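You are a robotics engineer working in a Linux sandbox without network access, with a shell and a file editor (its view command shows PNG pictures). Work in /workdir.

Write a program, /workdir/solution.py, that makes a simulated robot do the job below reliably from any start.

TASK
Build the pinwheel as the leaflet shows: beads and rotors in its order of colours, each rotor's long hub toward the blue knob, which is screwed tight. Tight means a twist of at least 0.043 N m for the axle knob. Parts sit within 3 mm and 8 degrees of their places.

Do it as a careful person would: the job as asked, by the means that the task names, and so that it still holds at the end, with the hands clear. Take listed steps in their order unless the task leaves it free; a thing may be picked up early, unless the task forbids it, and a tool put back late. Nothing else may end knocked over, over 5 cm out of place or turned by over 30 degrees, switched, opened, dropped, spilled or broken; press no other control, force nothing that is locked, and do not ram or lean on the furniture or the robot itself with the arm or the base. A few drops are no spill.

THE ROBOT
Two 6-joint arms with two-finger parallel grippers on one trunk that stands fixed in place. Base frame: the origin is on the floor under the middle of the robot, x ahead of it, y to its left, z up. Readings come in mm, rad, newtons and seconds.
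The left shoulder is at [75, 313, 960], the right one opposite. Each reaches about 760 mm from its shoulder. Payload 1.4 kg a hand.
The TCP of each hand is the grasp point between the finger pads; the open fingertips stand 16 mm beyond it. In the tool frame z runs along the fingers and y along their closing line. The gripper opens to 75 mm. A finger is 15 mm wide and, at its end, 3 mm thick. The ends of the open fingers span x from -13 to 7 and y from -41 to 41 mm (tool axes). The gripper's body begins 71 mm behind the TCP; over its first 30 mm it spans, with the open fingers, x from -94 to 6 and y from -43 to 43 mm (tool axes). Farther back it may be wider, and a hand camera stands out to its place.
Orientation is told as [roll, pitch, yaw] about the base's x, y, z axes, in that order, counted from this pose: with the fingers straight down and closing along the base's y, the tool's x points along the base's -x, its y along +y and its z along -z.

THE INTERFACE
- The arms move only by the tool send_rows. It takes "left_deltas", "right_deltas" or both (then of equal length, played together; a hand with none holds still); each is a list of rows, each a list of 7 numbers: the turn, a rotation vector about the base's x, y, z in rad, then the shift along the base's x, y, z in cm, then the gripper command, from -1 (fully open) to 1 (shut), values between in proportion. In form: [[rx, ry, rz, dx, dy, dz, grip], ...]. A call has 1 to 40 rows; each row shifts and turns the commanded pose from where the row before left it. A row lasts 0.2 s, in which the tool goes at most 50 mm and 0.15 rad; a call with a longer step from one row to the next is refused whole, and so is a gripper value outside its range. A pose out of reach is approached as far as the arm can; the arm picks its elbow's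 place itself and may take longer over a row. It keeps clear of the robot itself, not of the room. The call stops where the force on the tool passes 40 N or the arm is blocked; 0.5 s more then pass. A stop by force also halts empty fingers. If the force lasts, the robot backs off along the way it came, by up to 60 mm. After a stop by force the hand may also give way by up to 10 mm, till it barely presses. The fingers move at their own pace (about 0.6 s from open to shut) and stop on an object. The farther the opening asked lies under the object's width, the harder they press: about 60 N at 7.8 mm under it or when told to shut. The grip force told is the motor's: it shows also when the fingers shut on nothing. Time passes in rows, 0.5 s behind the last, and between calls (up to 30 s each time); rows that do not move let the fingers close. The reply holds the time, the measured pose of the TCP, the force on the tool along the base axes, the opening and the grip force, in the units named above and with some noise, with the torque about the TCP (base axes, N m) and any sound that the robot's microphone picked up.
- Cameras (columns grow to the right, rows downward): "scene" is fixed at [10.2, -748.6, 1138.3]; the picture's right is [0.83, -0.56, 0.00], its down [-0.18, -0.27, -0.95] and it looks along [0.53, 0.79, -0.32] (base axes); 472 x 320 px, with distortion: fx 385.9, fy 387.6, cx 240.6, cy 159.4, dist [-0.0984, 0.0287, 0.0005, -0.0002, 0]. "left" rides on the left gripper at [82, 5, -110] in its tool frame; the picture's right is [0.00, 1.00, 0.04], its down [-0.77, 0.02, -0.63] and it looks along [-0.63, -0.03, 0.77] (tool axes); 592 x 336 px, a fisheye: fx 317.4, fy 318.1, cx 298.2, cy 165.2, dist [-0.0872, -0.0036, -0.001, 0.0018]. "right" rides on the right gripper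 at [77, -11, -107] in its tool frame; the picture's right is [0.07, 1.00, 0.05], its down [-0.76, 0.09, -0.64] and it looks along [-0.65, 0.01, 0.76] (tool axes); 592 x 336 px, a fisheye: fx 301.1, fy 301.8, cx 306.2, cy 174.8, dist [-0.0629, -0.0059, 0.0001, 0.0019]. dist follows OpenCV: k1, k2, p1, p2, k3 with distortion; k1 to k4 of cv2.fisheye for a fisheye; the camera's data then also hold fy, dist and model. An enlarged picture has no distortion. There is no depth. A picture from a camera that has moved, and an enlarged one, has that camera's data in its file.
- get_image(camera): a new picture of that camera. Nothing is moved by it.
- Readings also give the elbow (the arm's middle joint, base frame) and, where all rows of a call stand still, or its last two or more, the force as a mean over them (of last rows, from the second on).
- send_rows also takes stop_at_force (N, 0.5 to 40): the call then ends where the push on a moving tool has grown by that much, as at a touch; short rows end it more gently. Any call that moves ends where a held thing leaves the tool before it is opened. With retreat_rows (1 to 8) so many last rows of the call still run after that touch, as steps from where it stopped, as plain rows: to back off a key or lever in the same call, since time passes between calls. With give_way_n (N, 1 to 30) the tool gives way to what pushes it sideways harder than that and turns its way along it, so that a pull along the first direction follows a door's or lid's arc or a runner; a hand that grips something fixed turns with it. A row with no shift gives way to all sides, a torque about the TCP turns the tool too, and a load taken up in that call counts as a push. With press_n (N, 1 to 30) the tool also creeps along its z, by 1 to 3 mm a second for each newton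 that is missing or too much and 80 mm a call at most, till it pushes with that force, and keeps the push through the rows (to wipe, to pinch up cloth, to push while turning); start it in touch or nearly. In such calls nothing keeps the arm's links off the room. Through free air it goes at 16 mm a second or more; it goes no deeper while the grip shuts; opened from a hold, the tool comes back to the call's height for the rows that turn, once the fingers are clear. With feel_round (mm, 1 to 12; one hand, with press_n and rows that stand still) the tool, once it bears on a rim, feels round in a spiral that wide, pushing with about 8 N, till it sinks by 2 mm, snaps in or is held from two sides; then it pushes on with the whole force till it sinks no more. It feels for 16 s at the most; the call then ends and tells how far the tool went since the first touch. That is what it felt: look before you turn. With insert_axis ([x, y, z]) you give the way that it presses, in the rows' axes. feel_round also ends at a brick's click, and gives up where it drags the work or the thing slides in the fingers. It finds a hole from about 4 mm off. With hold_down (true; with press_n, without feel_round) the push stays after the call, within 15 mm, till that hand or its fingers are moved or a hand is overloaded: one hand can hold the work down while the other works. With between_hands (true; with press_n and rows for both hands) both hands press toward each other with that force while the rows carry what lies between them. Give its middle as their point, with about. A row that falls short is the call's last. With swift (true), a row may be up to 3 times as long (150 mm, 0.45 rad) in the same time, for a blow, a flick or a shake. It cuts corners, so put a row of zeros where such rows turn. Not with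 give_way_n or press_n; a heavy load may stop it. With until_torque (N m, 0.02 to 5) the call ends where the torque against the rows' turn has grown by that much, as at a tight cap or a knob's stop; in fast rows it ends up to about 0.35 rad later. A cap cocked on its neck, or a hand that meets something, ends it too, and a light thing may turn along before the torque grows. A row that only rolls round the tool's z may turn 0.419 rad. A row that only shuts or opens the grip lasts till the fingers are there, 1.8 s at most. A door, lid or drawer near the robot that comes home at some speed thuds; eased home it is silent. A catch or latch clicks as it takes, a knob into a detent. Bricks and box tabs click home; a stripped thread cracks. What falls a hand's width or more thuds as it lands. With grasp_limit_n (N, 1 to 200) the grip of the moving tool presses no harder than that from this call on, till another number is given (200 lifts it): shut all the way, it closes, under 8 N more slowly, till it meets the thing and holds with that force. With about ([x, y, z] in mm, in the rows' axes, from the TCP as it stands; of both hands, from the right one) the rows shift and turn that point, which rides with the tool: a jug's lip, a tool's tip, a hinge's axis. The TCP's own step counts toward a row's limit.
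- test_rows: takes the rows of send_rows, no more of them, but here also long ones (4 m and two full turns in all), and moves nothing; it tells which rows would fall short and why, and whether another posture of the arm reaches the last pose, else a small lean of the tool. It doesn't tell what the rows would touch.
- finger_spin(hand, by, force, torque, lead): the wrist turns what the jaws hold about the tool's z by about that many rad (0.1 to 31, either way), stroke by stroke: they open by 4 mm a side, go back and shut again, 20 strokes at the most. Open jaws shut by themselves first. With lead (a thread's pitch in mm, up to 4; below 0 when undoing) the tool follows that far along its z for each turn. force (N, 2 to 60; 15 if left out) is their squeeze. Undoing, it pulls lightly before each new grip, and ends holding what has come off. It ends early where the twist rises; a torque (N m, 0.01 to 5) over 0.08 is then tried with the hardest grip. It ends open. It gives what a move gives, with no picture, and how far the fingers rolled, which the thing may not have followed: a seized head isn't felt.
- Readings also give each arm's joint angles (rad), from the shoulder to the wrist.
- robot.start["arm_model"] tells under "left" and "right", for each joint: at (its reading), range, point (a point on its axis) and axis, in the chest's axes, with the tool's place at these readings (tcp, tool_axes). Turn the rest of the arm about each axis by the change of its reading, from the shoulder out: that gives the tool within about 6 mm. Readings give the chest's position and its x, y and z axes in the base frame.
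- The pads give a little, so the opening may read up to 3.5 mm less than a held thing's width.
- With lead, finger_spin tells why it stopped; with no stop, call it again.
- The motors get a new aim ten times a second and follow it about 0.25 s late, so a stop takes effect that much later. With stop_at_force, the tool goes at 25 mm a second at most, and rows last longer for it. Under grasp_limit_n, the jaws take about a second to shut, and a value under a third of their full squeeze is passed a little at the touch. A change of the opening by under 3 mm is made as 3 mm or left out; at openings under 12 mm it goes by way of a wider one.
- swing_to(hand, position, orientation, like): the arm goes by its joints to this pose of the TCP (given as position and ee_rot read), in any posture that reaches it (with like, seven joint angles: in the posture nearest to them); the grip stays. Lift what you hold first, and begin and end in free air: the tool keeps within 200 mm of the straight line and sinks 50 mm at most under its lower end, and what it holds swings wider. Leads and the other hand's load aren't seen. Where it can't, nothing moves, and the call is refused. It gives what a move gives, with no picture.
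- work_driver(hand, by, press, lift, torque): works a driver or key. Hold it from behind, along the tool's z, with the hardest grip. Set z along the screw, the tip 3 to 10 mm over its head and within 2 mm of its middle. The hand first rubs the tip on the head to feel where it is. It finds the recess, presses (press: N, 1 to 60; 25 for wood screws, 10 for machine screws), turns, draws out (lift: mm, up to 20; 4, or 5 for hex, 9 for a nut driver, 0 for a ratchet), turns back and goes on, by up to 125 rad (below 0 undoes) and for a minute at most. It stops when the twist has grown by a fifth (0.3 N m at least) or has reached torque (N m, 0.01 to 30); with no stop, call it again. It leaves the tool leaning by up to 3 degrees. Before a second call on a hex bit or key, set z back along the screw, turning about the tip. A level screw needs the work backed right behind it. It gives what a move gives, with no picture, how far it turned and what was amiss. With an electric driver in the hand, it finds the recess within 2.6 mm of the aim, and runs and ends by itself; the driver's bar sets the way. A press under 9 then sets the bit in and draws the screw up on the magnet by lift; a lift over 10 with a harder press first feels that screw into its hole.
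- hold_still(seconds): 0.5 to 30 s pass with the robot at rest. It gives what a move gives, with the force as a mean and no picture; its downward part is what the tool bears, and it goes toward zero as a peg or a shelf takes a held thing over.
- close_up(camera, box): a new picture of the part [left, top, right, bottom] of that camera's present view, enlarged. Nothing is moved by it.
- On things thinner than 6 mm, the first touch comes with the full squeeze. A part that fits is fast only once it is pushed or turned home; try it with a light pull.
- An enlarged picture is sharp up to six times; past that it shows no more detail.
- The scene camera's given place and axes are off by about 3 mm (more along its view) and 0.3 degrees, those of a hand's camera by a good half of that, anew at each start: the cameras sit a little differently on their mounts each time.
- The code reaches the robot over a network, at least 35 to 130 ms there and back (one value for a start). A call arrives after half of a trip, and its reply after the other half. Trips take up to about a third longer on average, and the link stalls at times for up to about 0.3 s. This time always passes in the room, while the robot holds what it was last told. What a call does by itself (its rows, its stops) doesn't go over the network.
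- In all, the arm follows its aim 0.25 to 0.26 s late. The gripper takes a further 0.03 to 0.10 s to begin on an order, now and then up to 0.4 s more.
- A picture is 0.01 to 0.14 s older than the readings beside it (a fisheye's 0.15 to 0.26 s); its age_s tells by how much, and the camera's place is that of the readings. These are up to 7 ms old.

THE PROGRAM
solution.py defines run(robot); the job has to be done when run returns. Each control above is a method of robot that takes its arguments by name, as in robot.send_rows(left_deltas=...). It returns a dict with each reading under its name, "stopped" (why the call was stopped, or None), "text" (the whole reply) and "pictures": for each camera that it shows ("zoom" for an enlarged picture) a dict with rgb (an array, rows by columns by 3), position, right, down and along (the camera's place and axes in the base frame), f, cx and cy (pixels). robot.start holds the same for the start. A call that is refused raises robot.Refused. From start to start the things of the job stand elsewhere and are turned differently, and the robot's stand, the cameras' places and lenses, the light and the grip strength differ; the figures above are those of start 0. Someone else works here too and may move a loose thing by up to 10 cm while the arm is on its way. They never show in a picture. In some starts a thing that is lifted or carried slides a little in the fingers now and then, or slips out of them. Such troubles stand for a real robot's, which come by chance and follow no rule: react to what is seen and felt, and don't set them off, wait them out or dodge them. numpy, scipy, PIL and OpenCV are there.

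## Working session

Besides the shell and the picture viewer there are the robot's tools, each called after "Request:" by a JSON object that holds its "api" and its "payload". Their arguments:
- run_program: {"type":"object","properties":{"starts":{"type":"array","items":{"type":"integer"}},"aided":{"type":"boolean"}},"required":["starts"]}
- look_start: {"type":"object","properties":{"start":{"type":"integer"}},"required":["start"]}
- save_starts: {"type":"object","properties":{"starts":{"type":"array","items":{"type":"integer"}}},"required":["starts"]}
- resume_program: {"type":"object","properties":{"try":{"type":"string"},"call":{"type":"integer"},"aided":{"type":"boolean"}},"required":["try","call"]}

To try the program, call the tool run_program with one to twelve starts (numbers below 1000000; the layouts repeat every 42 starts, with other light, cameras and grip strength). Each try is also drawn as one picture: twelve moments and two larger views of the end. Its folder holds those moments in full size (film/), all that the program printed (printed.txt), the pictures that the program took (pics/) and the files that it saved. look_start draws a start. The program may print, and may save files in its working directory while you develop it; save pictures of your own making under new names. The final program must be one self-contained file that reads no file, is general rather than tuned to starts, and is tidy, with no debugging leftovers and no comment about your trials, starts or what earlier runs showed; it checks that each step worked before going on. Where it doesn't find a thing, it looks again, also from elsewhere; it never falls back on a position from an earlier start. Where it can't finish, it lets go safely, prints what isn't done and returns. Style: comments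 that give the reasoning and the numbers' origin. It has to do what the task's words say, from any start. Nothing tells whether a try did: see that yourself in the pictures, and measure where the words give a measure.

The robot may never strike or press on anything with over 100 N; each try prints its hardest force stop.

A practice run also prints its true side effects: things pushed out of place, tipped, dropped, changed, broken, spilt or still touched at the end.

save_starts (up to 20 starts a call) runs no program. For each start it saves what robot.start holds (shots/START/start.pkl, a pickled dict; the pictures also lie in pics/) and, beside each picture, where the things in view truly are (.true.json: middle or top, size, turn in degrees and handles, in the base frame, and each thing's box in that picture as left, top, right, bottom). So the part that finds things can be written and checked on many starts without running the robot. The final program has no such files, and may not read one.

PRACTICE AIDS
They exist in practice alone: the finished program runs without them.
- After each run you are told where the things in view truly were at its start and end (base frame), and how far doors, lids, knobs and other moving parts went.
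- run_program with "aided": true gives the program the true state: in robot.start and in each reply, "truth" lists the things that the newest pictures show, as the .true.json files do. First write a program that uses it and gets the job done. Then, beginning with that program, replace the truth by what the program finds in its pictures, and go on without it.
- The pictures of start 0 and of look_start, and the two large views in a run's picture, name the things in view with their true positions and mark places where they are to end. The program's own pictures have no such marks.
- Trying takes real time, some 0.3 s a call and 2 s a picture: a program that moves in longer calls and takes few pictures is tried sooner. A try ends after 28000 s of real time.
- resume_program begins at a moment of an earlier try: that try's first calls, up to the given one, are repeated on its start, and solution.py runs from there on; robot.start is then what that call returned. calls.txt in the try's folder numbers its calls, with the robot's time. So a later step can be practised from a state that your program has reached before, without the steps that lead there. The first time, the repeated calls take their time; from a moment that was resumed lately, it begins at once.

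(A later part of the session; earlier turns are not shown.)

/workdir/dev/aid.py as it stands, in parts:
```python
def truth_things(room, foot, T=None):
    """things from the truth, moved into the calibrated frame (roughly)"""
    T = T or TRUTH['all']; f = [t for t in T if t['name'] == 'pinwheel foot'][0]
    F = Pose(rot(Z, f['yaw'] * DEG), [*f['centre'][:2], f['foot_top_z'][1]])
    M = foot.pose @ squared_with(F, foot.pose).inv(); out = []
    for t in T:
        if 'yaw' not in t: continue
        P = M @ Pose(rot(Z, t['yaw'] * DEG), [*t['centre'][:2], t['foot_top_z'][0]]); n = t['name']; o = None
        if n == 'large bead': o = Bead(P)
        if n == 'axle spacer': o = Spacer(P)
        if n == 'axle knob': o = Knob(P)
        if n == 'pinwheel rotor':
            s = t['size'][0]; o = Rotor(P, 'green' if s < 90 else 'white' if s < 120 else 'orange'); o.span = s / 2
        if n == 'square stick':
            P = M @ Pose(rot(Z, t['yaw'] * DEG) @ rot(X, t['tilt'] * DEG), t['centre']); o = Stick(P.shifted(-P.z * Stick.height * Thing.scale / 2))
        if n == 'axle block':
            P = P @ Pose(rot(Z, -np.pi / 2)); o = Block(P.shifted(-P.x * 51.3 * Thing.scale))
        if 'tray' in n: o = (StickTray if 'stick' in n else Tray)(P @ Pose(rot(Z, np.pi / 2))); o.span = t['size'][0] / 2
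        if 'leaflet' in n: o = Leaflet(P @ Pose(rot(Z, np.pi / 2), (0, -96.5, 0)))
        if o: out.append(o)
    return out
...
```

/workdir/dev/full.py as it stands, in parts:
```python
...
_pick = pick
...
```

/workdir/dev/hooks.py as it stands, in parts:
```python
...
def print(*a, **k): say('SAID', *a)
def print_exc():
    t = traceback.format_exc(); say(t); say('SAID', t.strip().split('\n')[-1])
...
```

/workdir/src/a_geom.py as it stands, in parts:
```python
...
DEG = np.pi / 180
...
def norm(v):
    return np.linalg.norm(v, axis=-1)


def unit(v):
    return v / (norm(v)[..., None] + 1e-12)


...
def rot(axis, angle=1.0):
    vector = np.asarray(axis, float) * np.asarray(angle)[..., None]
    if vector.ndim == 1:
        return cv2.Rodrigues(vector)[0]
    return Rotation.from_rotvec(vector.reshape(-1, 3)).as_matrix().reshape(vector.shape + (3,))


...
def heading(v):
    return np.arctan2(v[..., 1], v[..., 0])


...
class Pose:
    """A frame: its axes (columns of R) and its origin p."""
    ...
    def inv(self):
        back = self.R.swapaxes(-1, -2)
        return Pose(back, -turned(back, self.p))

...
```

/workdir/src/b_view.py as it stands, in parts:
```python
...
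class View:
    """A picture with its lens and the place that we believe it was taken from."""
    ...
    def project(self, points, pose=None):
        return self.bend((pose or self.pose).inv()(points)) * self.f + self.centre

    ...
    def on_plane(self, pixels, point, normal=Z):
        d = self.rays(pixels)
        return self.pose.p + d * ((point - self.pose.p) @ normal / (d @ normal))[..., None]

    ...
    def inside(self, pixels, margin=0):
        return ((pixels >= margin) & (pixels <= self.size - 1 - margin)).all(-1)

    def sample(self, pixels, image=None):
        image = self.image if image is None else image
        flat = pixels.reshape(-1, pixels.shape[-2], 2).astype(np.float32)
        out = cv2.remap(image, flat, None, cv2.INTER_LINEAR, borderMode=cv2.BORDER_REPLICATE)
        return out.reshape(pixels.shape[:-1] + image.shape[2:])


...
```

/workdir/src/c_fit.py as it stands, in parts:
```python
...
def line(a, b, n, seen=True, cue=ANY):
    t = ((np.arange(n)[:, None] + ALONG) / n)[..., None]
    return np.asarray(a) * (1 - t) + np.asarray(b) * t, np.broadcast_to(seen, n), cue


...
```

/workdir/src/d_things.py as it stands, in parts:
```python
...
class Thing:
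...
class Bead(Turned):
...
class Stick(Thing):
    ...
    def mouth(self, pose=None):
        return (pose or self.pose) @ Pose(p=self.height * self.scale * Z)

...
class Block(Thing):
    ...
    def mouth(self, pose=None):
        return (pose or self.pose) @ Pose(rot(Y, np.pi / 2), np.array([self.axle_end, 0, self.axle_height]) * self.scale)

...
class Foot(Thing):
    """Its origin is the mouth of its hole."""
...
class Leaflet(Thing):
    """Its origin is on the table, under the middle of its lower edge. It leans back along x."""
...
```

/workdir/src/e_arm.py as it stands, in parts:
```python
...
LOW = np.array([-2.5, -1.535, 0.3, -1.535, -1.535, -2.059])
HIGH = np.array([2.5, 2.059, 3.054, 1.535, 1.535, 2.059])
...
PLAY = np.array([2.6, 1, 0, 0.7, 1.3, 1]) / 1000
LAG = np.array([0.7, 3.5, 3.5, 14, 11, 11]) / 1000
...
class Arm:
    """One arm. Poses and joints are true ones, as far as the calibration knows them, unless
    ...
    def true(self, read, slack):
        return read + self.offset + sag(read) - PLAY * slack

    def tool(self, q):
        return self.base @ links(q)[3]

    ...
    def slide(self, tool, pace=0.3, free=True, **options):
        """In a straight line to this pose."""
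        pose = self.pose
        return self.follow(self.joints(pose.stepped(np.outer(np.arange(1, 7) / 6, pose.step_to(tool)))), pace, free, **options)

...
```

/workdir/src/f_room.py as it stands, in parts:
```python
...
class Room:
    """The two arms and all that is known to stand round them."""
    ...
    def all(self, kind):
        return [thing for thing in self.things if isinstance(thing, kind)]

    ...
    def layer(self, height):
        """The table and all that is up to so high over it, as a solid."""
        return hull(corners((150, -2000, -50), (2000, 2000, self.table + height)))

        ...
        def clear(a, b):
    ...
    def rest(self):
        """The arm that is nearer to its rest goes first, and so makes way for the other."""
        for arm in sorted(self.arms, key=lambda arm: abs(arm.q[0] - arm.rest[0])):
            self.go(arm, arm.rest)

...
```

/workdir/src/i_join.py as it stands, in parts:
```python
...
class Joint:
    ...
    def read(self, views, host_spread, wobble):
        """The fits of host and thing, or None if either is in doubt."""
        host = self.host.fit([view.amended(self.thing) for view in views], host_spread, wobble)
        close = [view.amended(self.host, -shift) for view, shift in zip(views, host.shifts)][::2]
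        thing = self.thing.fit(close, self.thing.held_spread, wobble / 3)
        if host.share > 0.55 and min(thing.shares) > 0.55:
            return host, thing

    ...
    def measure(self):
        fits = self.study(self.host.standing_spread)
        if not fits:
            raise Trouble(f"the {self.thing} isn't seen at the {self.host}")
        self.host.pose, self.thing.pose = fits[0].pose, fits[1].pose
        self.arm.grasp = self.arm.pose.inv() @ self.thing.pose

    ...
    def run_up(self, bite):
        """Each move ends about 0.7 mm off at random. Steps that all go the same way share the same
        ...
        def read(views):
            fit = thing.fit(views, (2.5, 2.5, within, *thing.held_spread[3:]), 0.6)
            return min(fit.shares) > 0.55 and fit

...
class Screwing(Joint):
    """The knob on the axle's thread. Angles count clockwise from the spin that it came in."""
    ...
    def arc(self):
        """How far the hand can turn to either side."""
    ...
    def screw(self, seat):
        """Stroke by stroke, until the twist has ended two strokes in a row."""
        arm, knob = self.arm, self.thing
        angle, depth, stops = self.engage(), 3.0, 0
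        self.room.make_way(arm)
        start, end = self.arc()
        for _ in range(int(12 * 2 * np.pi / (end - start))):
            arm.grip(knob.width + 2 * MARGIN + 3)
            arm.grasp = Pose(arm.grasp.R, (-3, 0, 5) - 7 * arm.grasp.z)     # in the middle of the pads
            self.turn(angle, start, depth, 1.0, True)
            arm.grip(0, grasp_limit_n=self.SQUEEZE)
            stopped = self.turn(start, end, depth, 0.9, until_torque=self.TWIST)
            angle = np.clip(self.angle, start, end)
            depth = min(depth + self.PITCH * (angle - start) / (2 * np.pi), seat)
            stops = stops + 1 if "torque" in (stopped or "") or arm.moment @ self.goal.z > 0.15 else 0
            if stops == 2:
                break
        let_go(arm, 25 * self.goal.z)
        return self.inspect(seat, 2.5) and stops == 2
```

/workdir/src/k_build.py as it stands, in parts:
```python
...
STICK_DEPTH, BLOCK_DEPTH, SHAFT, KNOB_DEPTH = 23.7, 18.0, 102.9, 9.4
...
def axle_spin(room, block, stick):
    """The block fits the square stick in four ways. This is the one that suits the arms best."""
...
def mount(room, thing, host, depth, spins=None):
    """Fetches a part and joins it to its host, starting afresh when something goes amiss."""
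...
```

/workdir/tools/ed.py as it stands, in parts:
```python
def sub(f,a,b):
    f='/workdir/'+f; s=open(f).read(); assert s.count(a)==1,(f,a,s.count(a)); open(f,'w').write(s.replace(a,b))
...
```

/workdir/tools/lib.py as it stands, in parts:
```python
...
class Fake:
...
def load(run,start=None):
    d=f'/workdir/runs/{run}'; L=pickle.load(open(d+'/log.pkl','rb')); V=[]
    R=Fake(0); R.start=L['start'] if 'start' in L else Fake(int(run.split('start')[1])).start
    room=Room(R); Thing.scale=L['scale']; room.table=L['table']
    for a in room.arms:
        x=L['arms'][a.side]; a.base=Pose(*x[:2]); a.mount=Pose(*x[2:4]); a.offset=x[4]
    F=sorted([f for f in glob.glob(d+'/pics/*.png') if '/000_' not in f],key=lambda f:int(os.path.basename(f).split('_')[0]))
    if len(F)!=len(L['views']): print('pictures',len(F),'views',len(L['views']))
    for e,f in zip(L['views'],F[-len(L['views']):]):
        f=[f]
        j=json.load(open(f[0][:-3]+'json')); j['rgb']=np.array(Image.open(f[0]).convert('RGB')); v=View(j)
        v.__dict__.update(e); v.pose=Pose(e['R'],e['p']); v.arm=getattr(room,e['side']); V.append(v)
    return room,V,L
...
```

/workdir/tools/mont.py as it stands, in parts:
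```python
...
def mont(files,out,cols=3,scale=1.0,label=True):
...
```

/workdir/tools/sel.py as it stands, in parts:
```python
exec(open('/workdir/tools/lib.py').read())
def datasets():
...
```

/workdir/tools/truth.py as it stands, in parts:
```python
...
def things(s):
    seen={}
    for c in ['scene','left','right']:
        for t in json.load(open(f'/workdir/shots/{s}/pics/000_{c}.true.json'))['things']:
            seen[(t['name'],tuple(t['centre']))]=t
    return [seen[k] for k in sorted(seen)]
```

```bash
cd /workdir && ls runs/041_start5/film; cat runs/041_start5/log.txt | cut -c1-220 | head -30; cat tools/ed.py tools/mont.py tools/dbg.py
```

```text
00_0s.png
01_28s.png
02_47s.png
03_73s.png
04_97s.png
05_132s.png
06_159s.png
07_210s.png
08_249s.png
09_319s.png
10_384s.png
11_486s.png
[ 61  159] calibrated 0.9853
[ 83  210] find green bead False 4 [442.  499.3 734.6]
[ 98  245] TEXT the left forearm leant on something, up to 13 N
[100  249] TEXT the left forearm leant on something, up to 13 N
[103  253] find brown block False 12 [442.  295.3 739.6]
[168  403] [None, 'green', 'white', 'orange', 'brown', 'yellow', 'orange', 'white', 'green', 'yellow', 'blue']
[168  403] CHECKPOINT s0
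[176  418] picked wooden stick left [11.8  0.  79.8] [-0.9  0.   0.3] w 10.5 11.3 cost 1.1
[189  449] picked wooden stick left [11.7  0.  91.8] [-0.9 -0.  -0.4] w 10.5 11.3 cost 1.2
[206  485] Traceback (most recent call last):
  File "solution.py", line 2045, in run
    mount(room, thing, host, depth, axle_spin(room, thing, host) if isinstance(thing, Block) else None)
    ~~~~~^^^^^^^^^^^^^^^^^^^^^^^^^^^^^^^^^^^^^^^^^^^^^^^^^^^^^^^^^^^^^^^^^^^^^^^^^^^^^^^^^^^^^^^^^^^^^^
  File "solution.py", line 1889, in mount
    if (joint.screw if isinstance(thing, Knob) else joint.thread if isinstance(thing, Turned) else joint.press)(depth):
       ~~~~~~~~~~~~~~~~~~~~~~~~~~~~~~~~~~~~~~~~~~~~~~~~~~~~~~~~~~~~~~~~~~~~~~~~~~~~~~~~~~~~~~~~~~~~~~~~~~~~~~~~^^^^^^^
  File "solution.py", line 1644, in press
    self.enter()
    ~~~~~~~~~~^^
  File "solution.py", line 1583, in enter
    self.measure()
    ~~~~~~~~~~~~^^
  File "solution.py", line 2006, in me
    h, g = s.host.mouth(), s.arm.grasp; _me(s); say('  measured host', dd(h, s.host.mouth()), 'grasp', dd(g, s.arm.grasp))
                                        ~~~^^^
  File "solution.py", line 1532, in measure
    raise Trouble(f"the {self.thing} isn't seen at the {self.host}")
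<run_path>.Trouble: the wooden stick isn't seen at the brown foot

[206  485] SAID <run_path>.Trouble: the wooden stick isn't seen at the brown foot
def sub(f,a,b):
    f='/workdir/'+f; s=open(f).read(); assert s.count(a)==1,(f,a,s.count(a)); open(f,'w').write(s.replace(a,b))
def between(f,a,b,new):
    f='/workdir/'+f; s=open(f).read(); assert s.count(a)==1,(f,a,s.count(a)); i=s.index(a); j=s.index(b,i+1) if b else len(s); open(f,'w').write(s[:i]+new+s[j:])
import sys
from PIL import Image, ImageDraw
def mont(files,out,cols=3,scale=1.0,label=True):
    ims=[Image.open(f).convert('RGB') if isinstance(f,str) else Image.fromarray(f) for f in files]
    ims=[i.resize((int(i.width*scale),int(i.height*scale)),Image.LANCZOS) for i in ims]
    w=max(i.width for i in ims);h=max(i.height for i in ims)
    rows=(len(ims)+cols-1)//cols
    M=Image.new('RGB',(w*min(cols,len(ims)),h*rows))
    for k,i in enumerate(ims):
        if label and isinstance(files[k],str):
            ImageDraw.Draw(i).text((2,2),files[k].split('/')[-1],fill=(255,0,255))
        M.paste(i,((k%cols)*w,(k//cols)*h))
    M.save(out)
if __name__=='__main__':
    mont(sys.argv[4:],sys.argv[1],int(sys.argv[2]),float(sys.argv[3]))
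import cv2, numpy as np
def draw(view,fit=None,i=0,txt='',gain=None):
    im=view.rgb.astype(np.float32); g=gain or min(2.5,230/np.percentile(im,98))
    im=np.clip(im*max(g,1),0,255).astype(np.uint8).copy()
    if fit is not None:
        p=fit.probes[i]; on=fit.on_edge[i] if hasattr(fit,'on_edge') else np.zeros(len(p.u),bool)
        for u,o in zip(p.u,on):
            cv2.polylines(im,[np.rint(u[1:4]*16).astype(np.int32)],False,(0,255,255) if o else (255,0,255),1,cv2.LINE_AA,4)
        txt+=' %.2f'%fit.shares[i]
    cv2.putText(im,txt,(4,20),0,0.7,(255,255,255),4); cv2.putText(im,txt,(4,20),0,0.7,(200,0,0),2)
    return im
```

```bash
cd /workdir && python tools/mont.py /tmp/m.png 2 1.0 runs/041_start5/film/08_249s.png runs/041_start3/film/11_*.png runs/041_start11/film/11_*.png runs/041_start5/film/11_*.png; python -c "
from PIL import Image; print(Image.open('/tmp/m.png').size)"
```

```text
(1280, 800)
```

View /tmp/m.png

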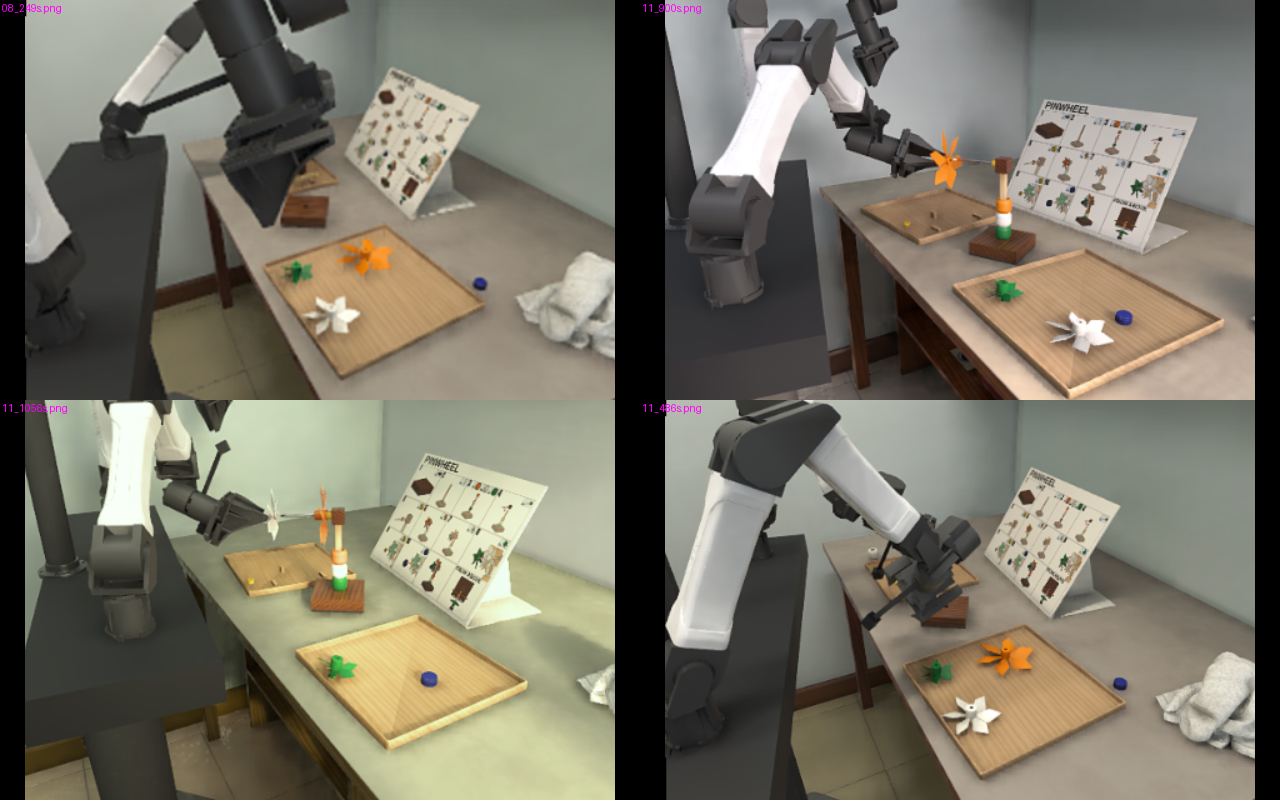

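```bash
cd /workdir && ls shots shots/5 shots/5/pics; python - <<'E'
import json,glob
for f in sorted(glob.glob('shots/5/pics/*.true.json')):
    j=json.load(open(f))
    T=j if isinstance(j,list) else j.get('things',j)
    print(f)
    for t in T: print('  ',t['name'],t.get('centre'),t.get('top'),t.get('size'),t.get('yaw'))
E
```

```text
shots:
0
1
10
11
12
13
14
15
16
17
18
19
2
3
4
5
6
7
8
9

shots/5:
pics
start.pkl

shots/5/pics:
000_left.json
000_left.png
000_left.true.json
000_right.json
000_right.png
000_right.true.json
000_scene.json
000_scene.png
000_scene.true.json
shots/5/pics/000_left.true.json
   pinwheel foot [485.0, 85.0, 751.0] None [104.0, 104.0, 30.0] -21.0
   square stick [477.0, 258.0, 753.0] None [11.0, 11.0, 180.0] -81.0
   axle block [476.0, 310.0, 755.0] None [25.0, 28.0, 126.0] -80.0
   pinwheel rotor [562.0, -120.0, 754.0] None [131.0, 122.0, 25.0] -2.0
   large bead [541.0, 414.0, 755.0] None [32.0, 32.0, 28.0] -31.0
   pinwheel rotor [446.0, -262.0, 754.0] None [103.0, 95.0, 25.0] -19.0
   large bead [348.0, 496.0, 750.0] None [32.0, 32.0, 28.0] 144.0
   pinwheel rotor [414.0, -131.0, 754.0] None [75.0, 69.0, 25.0] -108.0
   large bead [428.0, 506.0, 750.0] None [32.0, 32.0, 28.0] 77.0
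   axle spacer [383.0, 347.0, 745.0] None [15.0, 15.0, 9.0] -131.0
   axle spacer [395.0, 279.0, 745.0] None [15.0, 15.0, 9.0] -42.0
   axle knob [745.0, -259.0, 743.0] None [25.0, 25.0, 13.0] -21.0
   stick parts tray [465.0, 334.0, 746.0] None [258.0, 258.0, 19.0] -80.0
   rotor tray [537.0, -202.0, 744.0] None [306.0, 306.0, 16.0] -76.0
shots/5/pics/000_right.true.json
   pinwheel foot [485.0, 85.0, 751.0] None [104.0, 104.0, 30.0] -21.0
   square stick [477.0, 258.0, 753.0] None [11.0, 11.0, 180.0] -81.0
   axle block [476.0, 310.0, 755.0] None [25.0, 28.0, 126.0] -80.0
   pinwheel rotor [562.0, -120.0, 754.0] None [131.0, 122.0, 25.0] -2.0
   large bead [541.0, 414.0, 755.0] None [32.0, 32.0, 28.0] -31.0
   pinwheel rotor [446.0, -262.0, 754.0] None [103.0, 95.0, 25.0] -19.0
   large bead [348.0, 496.0, 750.0] None [32.0, 32.0, 28.0] 144.0
   pinwheel rotor [414.0, -131.0, 754.0] None [75.0, 69.0, 25.0] -108.0
   large bead [428.0, 506.0, 750.0] None [32.0, 32.0, 28.0] 77.0
   axle spacer [383.0, 347.0, 745.0] None [15.0, 15.0, 9.0] -131.0
   axle spacer [395.0, 279.0, 745.0] None [15.0, 15.0, 9.0] -42.0
   axle knob [745.0, -259.0, 743.0] None [25.0, 25.0, 13.0] -21.0
   stick parts tray [465.0, 334.0, 746.0] None [258.0, 258.0, 19.0] -80.0
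   rotor tray [537.0, -202.0, 744.0] None [306.0, 306.0, 16.0] -76.0
shots/5/pics/000_scene.true.json
   pinwheel foot [485.0, 85.0, 751.0] None [104.0, 104.0, 30.0] -21.0
   square stick [477.0, 258.0, 753.0] None [11.0, 11.0, 180.0] -81.0
   axle block [476.0, 310.0, 755.0] None [25.0, 28.0, 126.0] -80.0
   pinwheel rotor [562.0, -120.0, 754.0] None [131.0, 122.0, 25.0] -2.0
   large bead [541.0, 414.0, 755.0] None [32.0, 32.0, 28.0] -31.0
   pinwheel rotor [446.0, -262.0, 754.0] None [103.0, 95.0, 25.0] -19.0
   large bead [348.0, 496.0, 750.0] None [32.0, 32.0, 28.0] 144.0
   pinwheel rotor [414.0, -131.0, 754.0] None [75.0, 69.0, 25.0] -108.0
   large bead [428.0, 506.0, 750.0] None [32.0, 32.0, 28.0] 77.0
   axle spacer [383.0, 347.0, 745.0] None [15.0, 15.0, 9.0] -131.0
   axle spacer [395.0, 279.0, 745.0] None [15.0, 15.0, 9.0] -42.0
   axle knob [745.0, -259.0, 743.0] None [25.0, 25.0, 13.0] -21.0
   stick parts tray [465.0, 334.0, 746.0] None [258.0, 258.0, 19.0] -80.0
   rotor tray [537.0, -202.0, 744.0] None [306.0, 306.0, 16.0] -76.0
```

```bash
cd /workdir && cat > /tmp/w.py <<'E'
exec(open('/workdir/tools/lib.py').read())
ims=[]
for n in (0,1,2,3,4,5,6,7,8,9,10,11):
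    S=Fake(n).start; v=View(S['pictures']['scene'])
    T=json.load(open(f'/workdir/shots/{n}/pics/000_scene.true.json')); T=T if isinstance(T,list) else T['things']
    f=[t for t in T if 'foot' in t['name']][0]; z=f['centre'][2]-15
    x,y=np.meshgrid(np.arange(1300,0,-5),np.arange(1100,-500,-5),indexing='ij')
    P=np.stack([x,y,0*x+z],-1).astype(float); u=v.project(P); im=(v.sample(u)*v.inside(u)[...,None]).astype(np.uint8).copy()
    for yy in (600,700,800,900): cv2.line(im,((1100-yy)//5,200),((1100-yy)//5,259),(255,0,0),1)
    cv2.putText(im,'%d foot y %d'%(n,f['centre'][1]),(4,20),0,0.6,(255,255,0),2); ims.append(im)
mont(ims,'/tmp/m.png',4,1.0)
E
python /tmp/w.py
```

```text
(no output)
```

View /tmp/m.png

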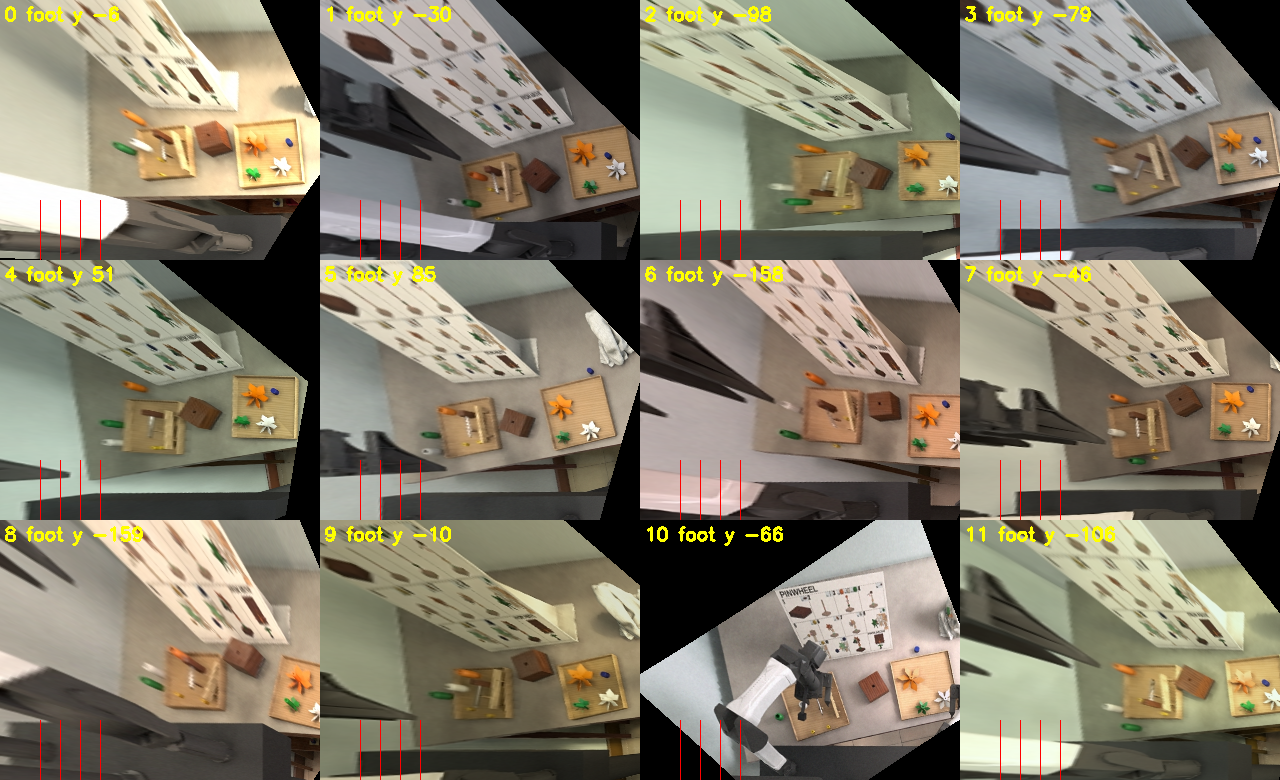

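```bash
cd /workdir && cat > /tmp/w.py <<'E'
exec(open('/workdir/tools/lib.py').read())
ims=[]
for n in (5,3,10,13):
    S=Fake(n).start; v=View(S['pictures']['scene'])
    im=cv2.resize(v.rgb,None,fx=1.5,fy=1.5); ims.append(im)
mont(ims,'/tmp/m.png',2,1.0)
for n in range(20):
    T=[]
    for c in ('scene','left','right'):
        j=json.load(open(f'/workdir/shots/{n}/pics/000_{c}.true.json')); T+=j if isinstance(j,list) else j['things']
    g=lambda s:[t for t in T if s in t['name']]
    S=Fake(n).start
    print(n,'foot',g('foot')[0]['centre'][:2],'leaf',[(t['centre'][:2],t['yaw']) for t in g('leaflet')[:1]],'beadmax',max(t['centre'][1] for t in g('bead')),'knob',g('knob')[0]['centre'][:2] if g('knob') else None,'L',np.round(S['left_position'])[:2],'R',np.round(S['right_position'])[:2], set(t['name'] for t in T if not any(k in t['name'] for k in ('foot','stick','axle','rotor','bead','leaflet'))))
E
python /tmp/w.py
```

```text
0 foot [577.0, -6.0] leaf [] beadmax 425.0 knob [570.0, -360.0] L [237. 488.] R [259. -86.] set()
1 foot [411.0, -30.0] leaf [([713.0, 53.0], -73.0)] beadmax 374.0 knob [514.0, -351.0] L [327. 225.] R [321. -93.] set()
2 foot [418.0, -98.0] leaf [] beadmax 309.0 knob [612.0, -459.0] L [304. 142.] R [ 294. -158.] set()
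3 foot [527.0, -79.0] leaf [] beadmax 352.0 knob [594.0, -391.0] L [344. 199.] R [ 301. -145.] set()
4 foot [524.0, 51.0] leaf [] beadmax 469.0 knob [634.0, -292.0] L [302. 257.] R [270. -57.] set()
5 foot [485.0, 85.0] leaf [] beadmax 506.0 knob [745.0, -259.0] L [353. 351.] R [273.  14.] set()
6 foot [553.0, -158.0] leaf [] beadmax 297.0 knob [570.0, -444.0] L [316. 109.] R [ 356. -172.] set()
7 foot [587.0, -46.0] leaf [] beadmax 277.0 knob [650.0, -360.0] L [310. 124.] R [ 318. -102.] set()
8 foot [571.0, -159.0] leaf [([768.0, -140.0], -91.0)] beadmax 280.0 knob [506.0, -560.0] L [284. 426.] R [ 348. -191.] set()
9 foot [560.0, -10.0] leaf [] beadmax 430.0 knob [522.0, -345.0] L [326. 223.] R [269. -58.] set()
10 foot [465.0, -66.0] leaf [([720.0, 64.0], -80.0)] beadmax 401.0 knob [658.0, -280.0] L [314. 121.] R [ 269. -447.] set()
11 foot [475.0, -106.0] leaf [([750.0, -107.0], -92.0)] beadmax 294.0 knob [477.0, -443.0] L [320.  96.] R [ 339. -202.] set()
12 foot [379.0, -117.0] leaf [([664.0, -142.0], -90.0)] beadmax 265.0 knob [520.0, -536.0] L [267.  55.] R [ 287. -170.] set()
13 foot [459.0, -72.0] leaf [([729.0, -10.0], -106.0)] beadmax 388.0 knob [507.0, -442.0] L [346. 190.] R [ 305. -136.] set()
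14 foot [399.0, -72.0] leaf [([685.0, 27.0], -76.0)] beadmax 374.0 knob [537.0, -370.0] L [254. 102.] R [265. -62.] set()
15 foot [451.0, -118.0] leaf [([693.0, -100.0], -96.0)] beadmax 324.0 knob [478.0, -448.0] L [323.  91.] R [ 331. -215.] set()
16 foot [478.0, 0.0] leaf [([757.0, 43.0], -79.0)] beadmax 407.0 knob [612.0, -370.0] L [349. 186.] R [ 282. -429.] set()
17 foot [503.0, 67.0] leaf [] beadmax 512.0 knob [678.0, -240.0] L [295. 264.] R [ 301. -386.] set()
18 foot [512.0, 55.0] leaf [] beadmax 462.0 knob [659.0, -249.0] L [325. 226.] R [ 294. -404.] set()
19 foot [461.0, 12.0] leaf [] beadmax 415.0 knob [430.0, -423.0] L [315. 242.] R [263. -74.] set()
```

View /tmp/m.png

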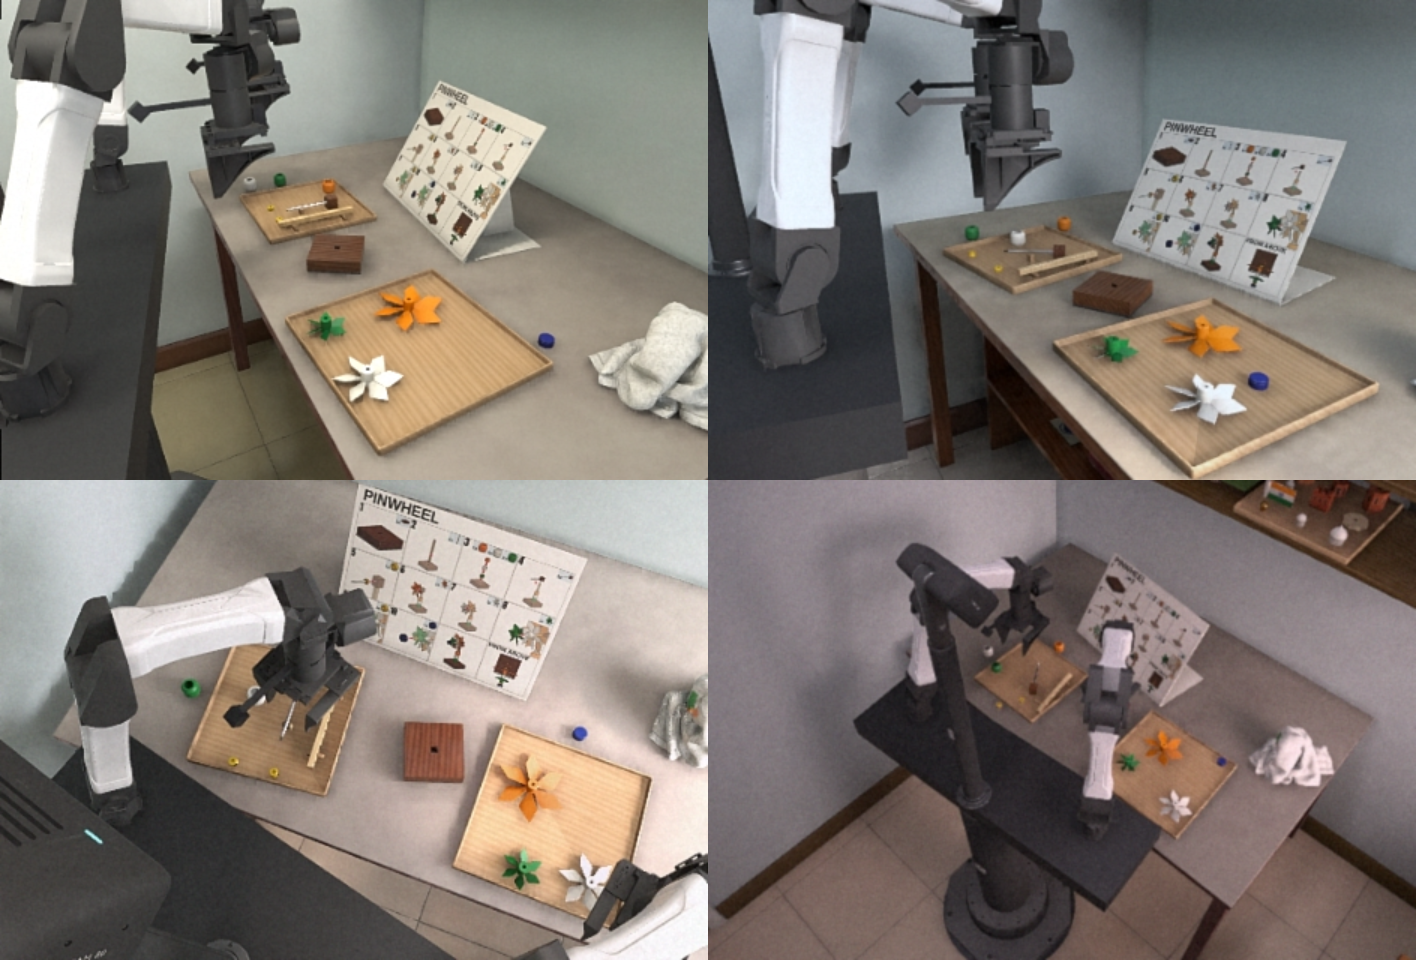

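```bash
cd /workdir && cat > /tmp/w.py <<'E'
exec(open('/workdir/tools/lib.py').read())
def P(n,px,z,off=(0,0)):
    v=View(Fake(n).start['pictures']['scene']); return v.on_plane((np.array(px,float)-off)/1.5,z*Z).round()
print('5 base',P(5,[(160,369),(240,352)],0),'table',P(5,[(190,171),(400,140),(345,475),(700,245)],736))
print('13 base',P(13,[(722,917),(880,785)],0,(708,480)),'table',P(13,[(1070,543),(1370,716),(1222,903)],740,(708,480)))
print('3 base',P(3,[(908,452),(980,436)],0,(708,0)),'table',P(3,[(894,227),(1110,196),(1160,475),(1410,252)],740,(708,0)))
E
python /tmp/w.py
```

```text
5 base [[-39. 722.   0.]
 [243. 735.   0.]] table [[ 187.  683.  736.]
 [ 861.  776.  736.]
 [ 376. -397.  736.]
 [1248.  -74.  736.]]
13 base [[-711.  818.    0.]
 [  47.  772.    0.]] table [[1055.  527.  740.]
 [ 925. -732.  740.]
 [ 123. -642.  740.]]
3 base [[153. 594.   0.]
 [375. 596.   0.]] table [[ 190.  509.  740.]
 [ 815.  613.  740.]
 [ 404. -488.  740.]
 [1238.  -69.  740.]]
```

```bash
cd /workdir && python - <<'E'
import json
j=json.load(open('shots/1/pics/000_scene.true.json')); print(type(j)); 
T=j if isinstance(j,list) else j['things']
for t in T[:3]+T[-2:]: print(t)
E
cat > tools/dry.py <<'E'
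"""kinematic dry run of the planners"""
exec(open('/workdir/tools/lib.py').read())
import traceback
def layout(n, seed=0):
    T=[]
    for c in ('scene','left','right'):
        j=json.load(open(f'/workdir/shots/{n}/pics/000_{c}.true.json'))
        for t in (j if isinstance(j,list) else j['things']):
            if not any(t['name']==o['name'] and norm(np.subtract(t['centre'],o['centre']))<8 for o in T): T.append(t)
    for f in glob.glob(f'/workdir/runs/0[34]*_start{n}/log.pkl'):
        L=pickle.load(open(f,'rb'))
        for v in L.get('views',[]):
            for t in v.get('truth') or []:
                if sum(t['name']==o['name'] for o in T)<{'large bead':3,'pinwheel rotor':3,'axle spacer':2}.get(t['name'],1) and not any(t['name']==o['name'] and norm(np.subtract(t['centre'],o['centre']))<8 for o in T): T.append(t)
    room=Room(Fake(n)); Thing.scale=1.0
    f=[t for t in T if t['name']=='pinwheel foot'][0]
    foot=Foot(Pose(rot(Z,f['yaw']*DEG),[*f['centre'][:2],f['foot_top_z'][1]])); room.table=foot.pose.p[2]-Foot.height
    room.things=[foot]+truth_things(room,foot,T)
    if not room.all(Leaflet):
        a,b=room.all(Tray); d=unit((a.pose.p-b.pose.p)*np.sign(a.pose.p[1]-b.pose.p[1])); R=rot(Z,heading(d)-np.pi/2)
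        room.things.append(Leaflet(Pose(R,[*foot.pose.p[:2],room.table])@Pose(p=(175,20,0))))
    for b,c in zip(room.all(Bead),('green','white','orange')): b.colour=c
    if seed:
        r=np.random.default_rng(seed); mid=Pose(p=foot.pose.p*[1,1,0])
        to=np.array([r.uniform(380,600),r.uniform(-165,95),0])
        M=Pose(rot(Z,r.uniform(-6,6)*DEG),mid.p+0.6*(to-mid.p))@mid.inv()
        for t in room.things: t.pose=M@t.pose
        foot.pose=foot.pose@Pose(rot(Z,r.uniform(0,np.pi/2)))
    return room
LOG=[]
def _send(self,aims,**o):
    self.read=self.aim=np.clip(aims[-1],LOW,HIGH); self.bias=0*self.bias
    self.width=self.opening if self.opening>0 else NEXT[0].width-1
    self.moment=np.zeros(3)
    if self.held: self.held.pose=self.pose@self.grasp
    if 'until_torque' in o: return 'torque'
Arm.send=_send; LAG*=0; PLAY*=0
NEXT=[None]; _pick=pick
def pick(room,thing,a,b):
    NEXT[0]=thing; r=_pick(room,thing,a,b); LOG.append('%s%.1f'%(r[0].side[0],a.to(b))); return r
class FV:
    screens=[]
    def amended(s,*a): return s
def _picture(self,around=None,margin=6):
    v=FV(); v.screens=[]; v.pose=self.pose@self.mount; return v
Arm.picture=_picture
class FF: pass
def _fit(self,views,spread,wobble=0.0,**k):
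    f=FF(); f.pose=self.pose; f.share=1; f.shares=[1]*len(views); f.shifts=[np.zeros(3)]*len(views); f.x=np.zeros(9); f.spread=np.zeros(9); f.views=views; return f
Thing.fit=_fit
E
cat > /tmp/d.py <<'E'
exec(open('/workdir/tools/dry.py').read())
for n in range(20):
    room=layout(n); print(n,len(room.things),end='; ')
E
python /tmp/d.py
```

```text
<class 'dict'>
{'name': 'pinwheel foot', 'centre': [411.0, -30.0, 757.0], 'size': [108.0, 108.0, 32.0], 'yaw': -44.0, 'tilt': 0, 'foot_top_z': [742.0, 773.0], 'box': [247, 136, 303, 173]}
{'name': 'square stick', 'centre': [382.0, 133.0, 757.0], 'size': [12.0, 12.0, 187.0], 'yaw': 93.0, 'tilt': 87, 'foot_top_z': [747.0, 767.0], 'box': [213, 121, 275, 138]}
{'name': 'axle block', 'centre': [382.0, 176.0, 762.0], 'size': [26.0, 30.0, 131.0], 'yaw': -76.0, 'tilt': 90, 'foot_top_z': [747.0, 776.0], 'box': [220, 111, 261, 127]}
{'name': 'rotor tray', 'centre': [486.0, -308.0, 749.0], 'size': [313.0, 313.0, 15.0], 'yaw': -79.0, 'tilt': 0, 'foot_top_z': [742.0, 757.0], 'box': [254, 161, 474, 299]}
{'name': 'pinwheel leaflet', 'centre': [713.0, 53.0, 874.0], 'size': [420.0, 193.0, 265.0], 'yaw': -73.0, 'tilt': 0, 'foot_top_z': [742.0, 1007.0], 'box': [289, 25, 461, 171]}
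0 15; 1 15; 2 15; 3 15; 4 15; 5 15; 6 15; 7 15; 8 15; 9 15; 10 15; 11 15; 12 15; 13 15; 14 15; 15 15; 16 15; 17 15; 18 15; 19 15; 
```

```bash
cd /workdir && cat >> tools/dry.py <<'E'
def _engage(self):
    self.measure(); self.run_up(3); a=self.arc(); LOG.append('arc %d %d'%(a[0]/DEG,a[1]/DEG)); return 0.0
Screwing.engage=_engage
def steps_of(room):
    foot, stick, block, knob = (room.all(kind)[0] for kind in (Foot, Stick, Block, Knob))
    beads=room.all(Bead); rotors=sorted(room.all(Rotor),key=lambda r:-r.span); first,last=room.all(Spacer)
    steps = [(stick, foot, STICK_DEPTH)]+[(bead, stick, Stick.height - STICK_DEPTH - i * Bead.height) for i, bead in enumerate(beads)]+[(block, stick, BLOCK_DEPTH)]
    depth = SHAFT
    for thing in first, *rotors, last:
        steps += [(thing, block, depth)]; depth -= thing.height
    return steps + [(knob, block, KNOB_DEPTH)]
_vp=Room.viewpoints
def dry(n,seed=0,verbose=False):
    room=layout(n,seed); LOG.clear(); t0=time.time()
    try:
        fence(room,35) if 'fence' in globals() else room.unknown.append(room.layer(35))
        for a in room.arms: a.read=a.aim=a.rest.copy()
        for thing,host,depth in steps_of(room):
            LOG.append('|'+str(thing).split()[1][:3])
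            spins=axle_spin(room,thing,host) if isinstance(thing,Block) else None
            if spins: LOG.append('%d°'%(heading((host.mouth()@spins[0]).x)/DEG))
            mount(room,thing,host,depth,spins)
        room.rest(); r='ok'
    except Trouble as e:
        r='FAIL %s'%e
        if verbose: traceback.print_exc()
    print(n,seed,room.things[0].pose.p[:2].round(),r,'%ds'%(time.time()-t0),' '.join(LOG),flush=True); return room
if __name__=='__main__' and len(sys.argv)>1 and sys.argv[0].endswith('dry.py'):
    for a in sys.argv[1:]: dry(*map(int,a.split(':')))
E
export OMP_NUM_THREADS=1 OPENBLAS_NUM_THREADS=1
python tools/dry.py 0 1 2 3 4 5 6 7 8 9 > /tmp/a.txt 2>&1 & python tools/dry.py 10 11 12 13 14 15 16 17 18 19 > /tmp/b.txt 2>&1; wait; cat /tmp/a.txt /tmp/b.txt
```

```text
/workdir/src/e_arm.py:233: RuntimeWarning: divide by zero encountered in divide
  aim = q - (self.q - self.read) + bend + LAG * np.tanh(bend / LAG) + self.bias
/workdir/src/e_arm.py:233: RuntimeWarning: invalid value encountered in divide
  aim = q - (self.q - self.read) + bend + LAG * np.tanh(bend / LAG) + self.bias
Traceback (most recent call last):
  File "/workdir/tools/dry.py", line 79, in <module>
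    for a in sys.argv[1:]: dry(*map(int,a.split(':')))
                           ~~~^^^^^^^^^^^^^^^^^^^^^^^^
  File "/workdir/tools/dry.py", line 72, in dry
    mount(room,thing,host,depth,spins)
    ~~~~~^^^^^^^^^^^^^^^^^^^^^^^^^^^^^
  File "/workdir/src/k_build.py", line 39, in mount
    if (joint.screw if isinstance(thing, Knob) else joint.thread if isinstance(thing, Turned) else joint.press)(depth):
       ~~~~~~~~~~~~~~~~~~~~~~~~~~~~~~~~~~~~~~~~~~~~~~~~~~~~~~~~~~~~~~~~~~~~~~~~~~~~~~~~~~~~~~~~~~~~~~~~~~~~~~~~^^^^^^^
  File "/workdir/src/i_join.py", line 188, in press
    self.push(depth, 20)
    ~~~~~~~~~^^^^^^^^^^^
  File "/workdir/src/i_join.py", line 178, in push
    if arm.lean(self.tool(min(was + 1, depth)), arm.grasp.p, -force * self.goal.z):
       ~~~~~~~~^^^^^^^^^^^^^^^^^^^^^^^^^^^^^^^^^^^^^^^^^^^^^^^^^^^^^^^^^^^^^^^^^^^
  File "/workdir/src/e_arm.py", line 234, in lean
    return self.send(np.linspace(self.aim, aim, int(np.abs(aim - self.aim).sum() / 0.04) + 3)[1:])
                                                ~~~^^^^^^^^^^^^^^^^^^^^^^^^^^^^^^^^^^^^^
ValueError: cannot convert float NaN to integer
/workdir/src/e_arm.py:233: RuntimeWarning: divide by zero encountered in divide
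  aim = q - (self.q - self.read) + bend + LAG * np.tanh(bend / LAG) + self.bias
/workdir/src/e_arm.py:233: RuntimeWarning: invalid value encountered in divide
  aim = q - (self.q - self.read) + bend + LAG * np.tanh(bend / LAG) + self.bias
Traceback (most recent call last):
  File "/workdir/tools/dry.py", line 79, in <module>
    for a in sys.argv[1:]: dry(*map(int,a.split(':')))
                           ~~~^^^^^^^^^^^^^^^^^^^^^^^^
  File "/workdir/tools/dry.py", line 72, in dry
    mount(room,thing,host,depth,spins)
    ~~~~~^^^^^^^^^^^^^^^^^^^^^^^^^^^^^
  File "/workdir/src/k_build.py", line 39, in mount
    if (joint.screw if isinstance(thing, Knob) else joint.thread if isinstance(thing, Turned) else joint.press)(depth):
       ~~~~~~~~~~~~~~~~~~~~~~~~~~~~~~~~~~~~~~~~~~~~~~~~~~~~~~~~~~~~~~~~~~~~~~~~~~~~~~~~~~~~~~~~~~~~~~~~~~~~~~~~^^^^^^^
  File "/workdir/src/i_join.py", line 188, in press
    self.push(depth, 20)
    ~~~~~~~~~^^^^^^^^^^^
  File "/workdir/src/i_join.py", line 178, in push
    if arm.lean(self.tool(min(was + 1, depth)), arm.grasp.p, -force * self.goal.z):
       ~~~~~~~~^^^^^^^^^^^^^^^^^^^^^^^^^^^^^^^^^^^^^^^^^^^^^^^^^^^^^^^^^^^^^^^^^^^
  File "/workdir/src/e_arm.py", line 234, in lean
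    return self.send(np.linspace(self.aim, aim, int(np.abs(aim - self.aim).sum() / 0.04) + 3)[1:])
                                                ~~~^^^^^^^^^^^^^^^^^^^^^^^^^^^^^^^^^^^^^
ValueError: cannot convert float NaN to integer
```

```bash
cd /workdir && python - <<'E'
exec(open('tools/ed.py').read())
sub('tools/dry.py',"Arm.send=_send; LAG*=0; PLAY*=0","Arm.send=_send; LAG*=0; PLAY*=0\nJoint.push=lambda s,depth,most: s.arm.slide(s.tool(depth))")
E
export OMP_NUM_THREADS=1 OPENBLAS_NUM_THREADS=1
python tools/dry.py 0 1 2 3 4 5 6 7 8 9 > /tmp/a.txt 2>&1 & python tools/dry.py 10 11 12 13 14 15 16 17 18 19 > /tmp/b.txt 2>&1; wait; cat /tmp/a.txt /tmp/b.txt
```

```text
0 0 [577.  -6.] FAIL the yellow spacer isn't seen at the brown block 21s |sti l1.8 r1.3 |bea l4.1 |bea l3.4 |bea l3.2 |blo -163° l1.2 r2.1 |spa l1.5
1 0 [411. -30.] FAIL the orange rotor isn't seen at the brown block 18s |sti l1.6 |bea l1.3 |bea l1.4 |bea l1.6 |blo 135° l1.2 |spa r14.5 |rot r1.8
2 0 [418. -98.] FAIL the orange rotor isn't seen at the brown block 19s |sti r1.4 |bea l2.0 |bea l1.6 |bea r1.4 |blo 151° r2.1 |spa r11.0 |rot r1.5
3 0 [527. -79.] FAIL the orange rotor isn't seen at the brown block 20s |sti r2.0 |bea l3.0 |bea l2.9 |bea l2.9 |blo 132° l2.5 |spa l1.3 |rot r1.6
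4 0 [524.  51.] FAIL the orange rotor isn't seen at the brown block 20s |sti l2.0 |bea l1.7 |bea l1.5 |bea l1.4 |blo 148° l1.3 |spa l1.7 |rot r1.5
/workdir/src/k_build.py:25: RuntimeWarning: invalid value encountered in scalar subtract
  costs.append(sum(min(a.to(b) - a.cost.min(), b.cost.min() + DETOUR) for a, b in zip(here, there)))
5 0 [485.  85.] FAIL no grip suits the blue knob 30s |sti l2.7 |bea l1.3 |bea l1.3 |bea l1.3 |blo 68° l1.0 r2.1 |spa l2.2 |rot l2.4 |rot r0.8 l2.8 |rot l1.8 |spa l2.8 |kno
6 0 [ 553. -158.] FAIL the yellow spacer isn't seen at the brown block 32s |sti r3.8 |bea l1.8 r1.4 |bea l1.0 r1.4 |bea l0.9 r1.5 |blo -174° r1.9 |spa l1.5 |rot r1.3 |rot r1.3 |rot r1.2 |spa l2.9
7 0 [587. -46.] FAIL the yellow spacer isn't seen at the brown block 33s |sti l2.5 |bea l1.2 r2.3 |bea l4.4 |bea r2.7 |blo -150° l1.2 r1.7 |spa r1.6 |rot r1.4 |rot r1.1 |rot r1.2 |spa l4.8
8 0 [ 571. -159.] FAIL the orange rotor isn't seen at the brown block 24s |sti r1.9 r1.2 |bea l1.3 r1.6 |bea l1.1 r1.7 |bea l1.0 r1.6 |blo 157° r1.8 |spa l1.3 |rot r1.2
9 0 [560. -10.] FAIL the yellow spacer isn't seen at the brown block 14s |sti l1.8 |bea l2.7 |bea l2.7 |bea l2.7 |blo -159° l1.0 r1.7 |spa l1.5
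10 0 [465. -66.] FAIL the orange rotor isn't seen at the brown block 21s |sti l1.3 |bea l1.8 |bea l1.8 |bea l1.8 |blo 121° l1.5 |spa l1.7 |rot r1.9
11 0 [ 475. -106.] FAIL the orange rotor isn't seen at the brown block 21s |sti l2.3 |bea l5.3 |bea l2.3 |bea r1.4 |blo 151° l1.0 r1.4 |spa l1.5 |rot r1.2
12 0 [ 379. -117.] FAIL the orange rotor isn't seen at the brown block 17s |sti r1.4 |bea r1.6 |bea l1.8 |bea l1.5 |blo 127° r2.1 |spa l1.5 |rot r1.9
13 0 [459. -72.] FAIL no clear way for the right arm 16s |sti l1.7 |bea l2.2 |bea l1.8 |bea l2.0 |blo -82° l1.7
14 0 [399. -72.] FAIL no clear way for the right arm 5s |sti r1.2 |bea l1.4
15 0 [ 451. -118.] FAIL the orange rotor isn't seen at the brown block 18s |sti r1.9 |bea l2.0 |bea l2.0 |bea l2.0 |blo 112° l1.8 |spa l1.8 |rot r2.0
16 0 [478.   0.] FAIL the white rotor isn't seen at the brown block 23s |sti l1.2 |bea l1.4 |bea l1.4 |bea l1.4 |blo 162° l1.3 |spa l1.4 |rot r1.3 |rot r1.3
17 0 [503.  67.] FAIL the blue knob isn't seen at the brown block 32s |sti l2.1 |bea l1.5 |bea l1.5 |bea l1.5 |blo -175° l1.6 l1.5 |spa l1.3 |rot r1.5 |rot r1.2 |rot r1.2 |spa l2.2 |kno r3.9
18 0 [512.  55.] FAIL the orange rotor isn't seen at the brown block 19s |sti l1.7 |bea l1.4 |bea l1.4 |bea l1.7 |blo 167° l1.3 |spa l1.8 |rot r1.4
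19 0 [461.  12.] FAIL the orange rotor isn't seen at the brown block 20s |sti l1.8 |bea l1.4 |bea l1.4 |bea l1.5 |blo 155° l1.3 |spa l1.5 |rot r1.4
```

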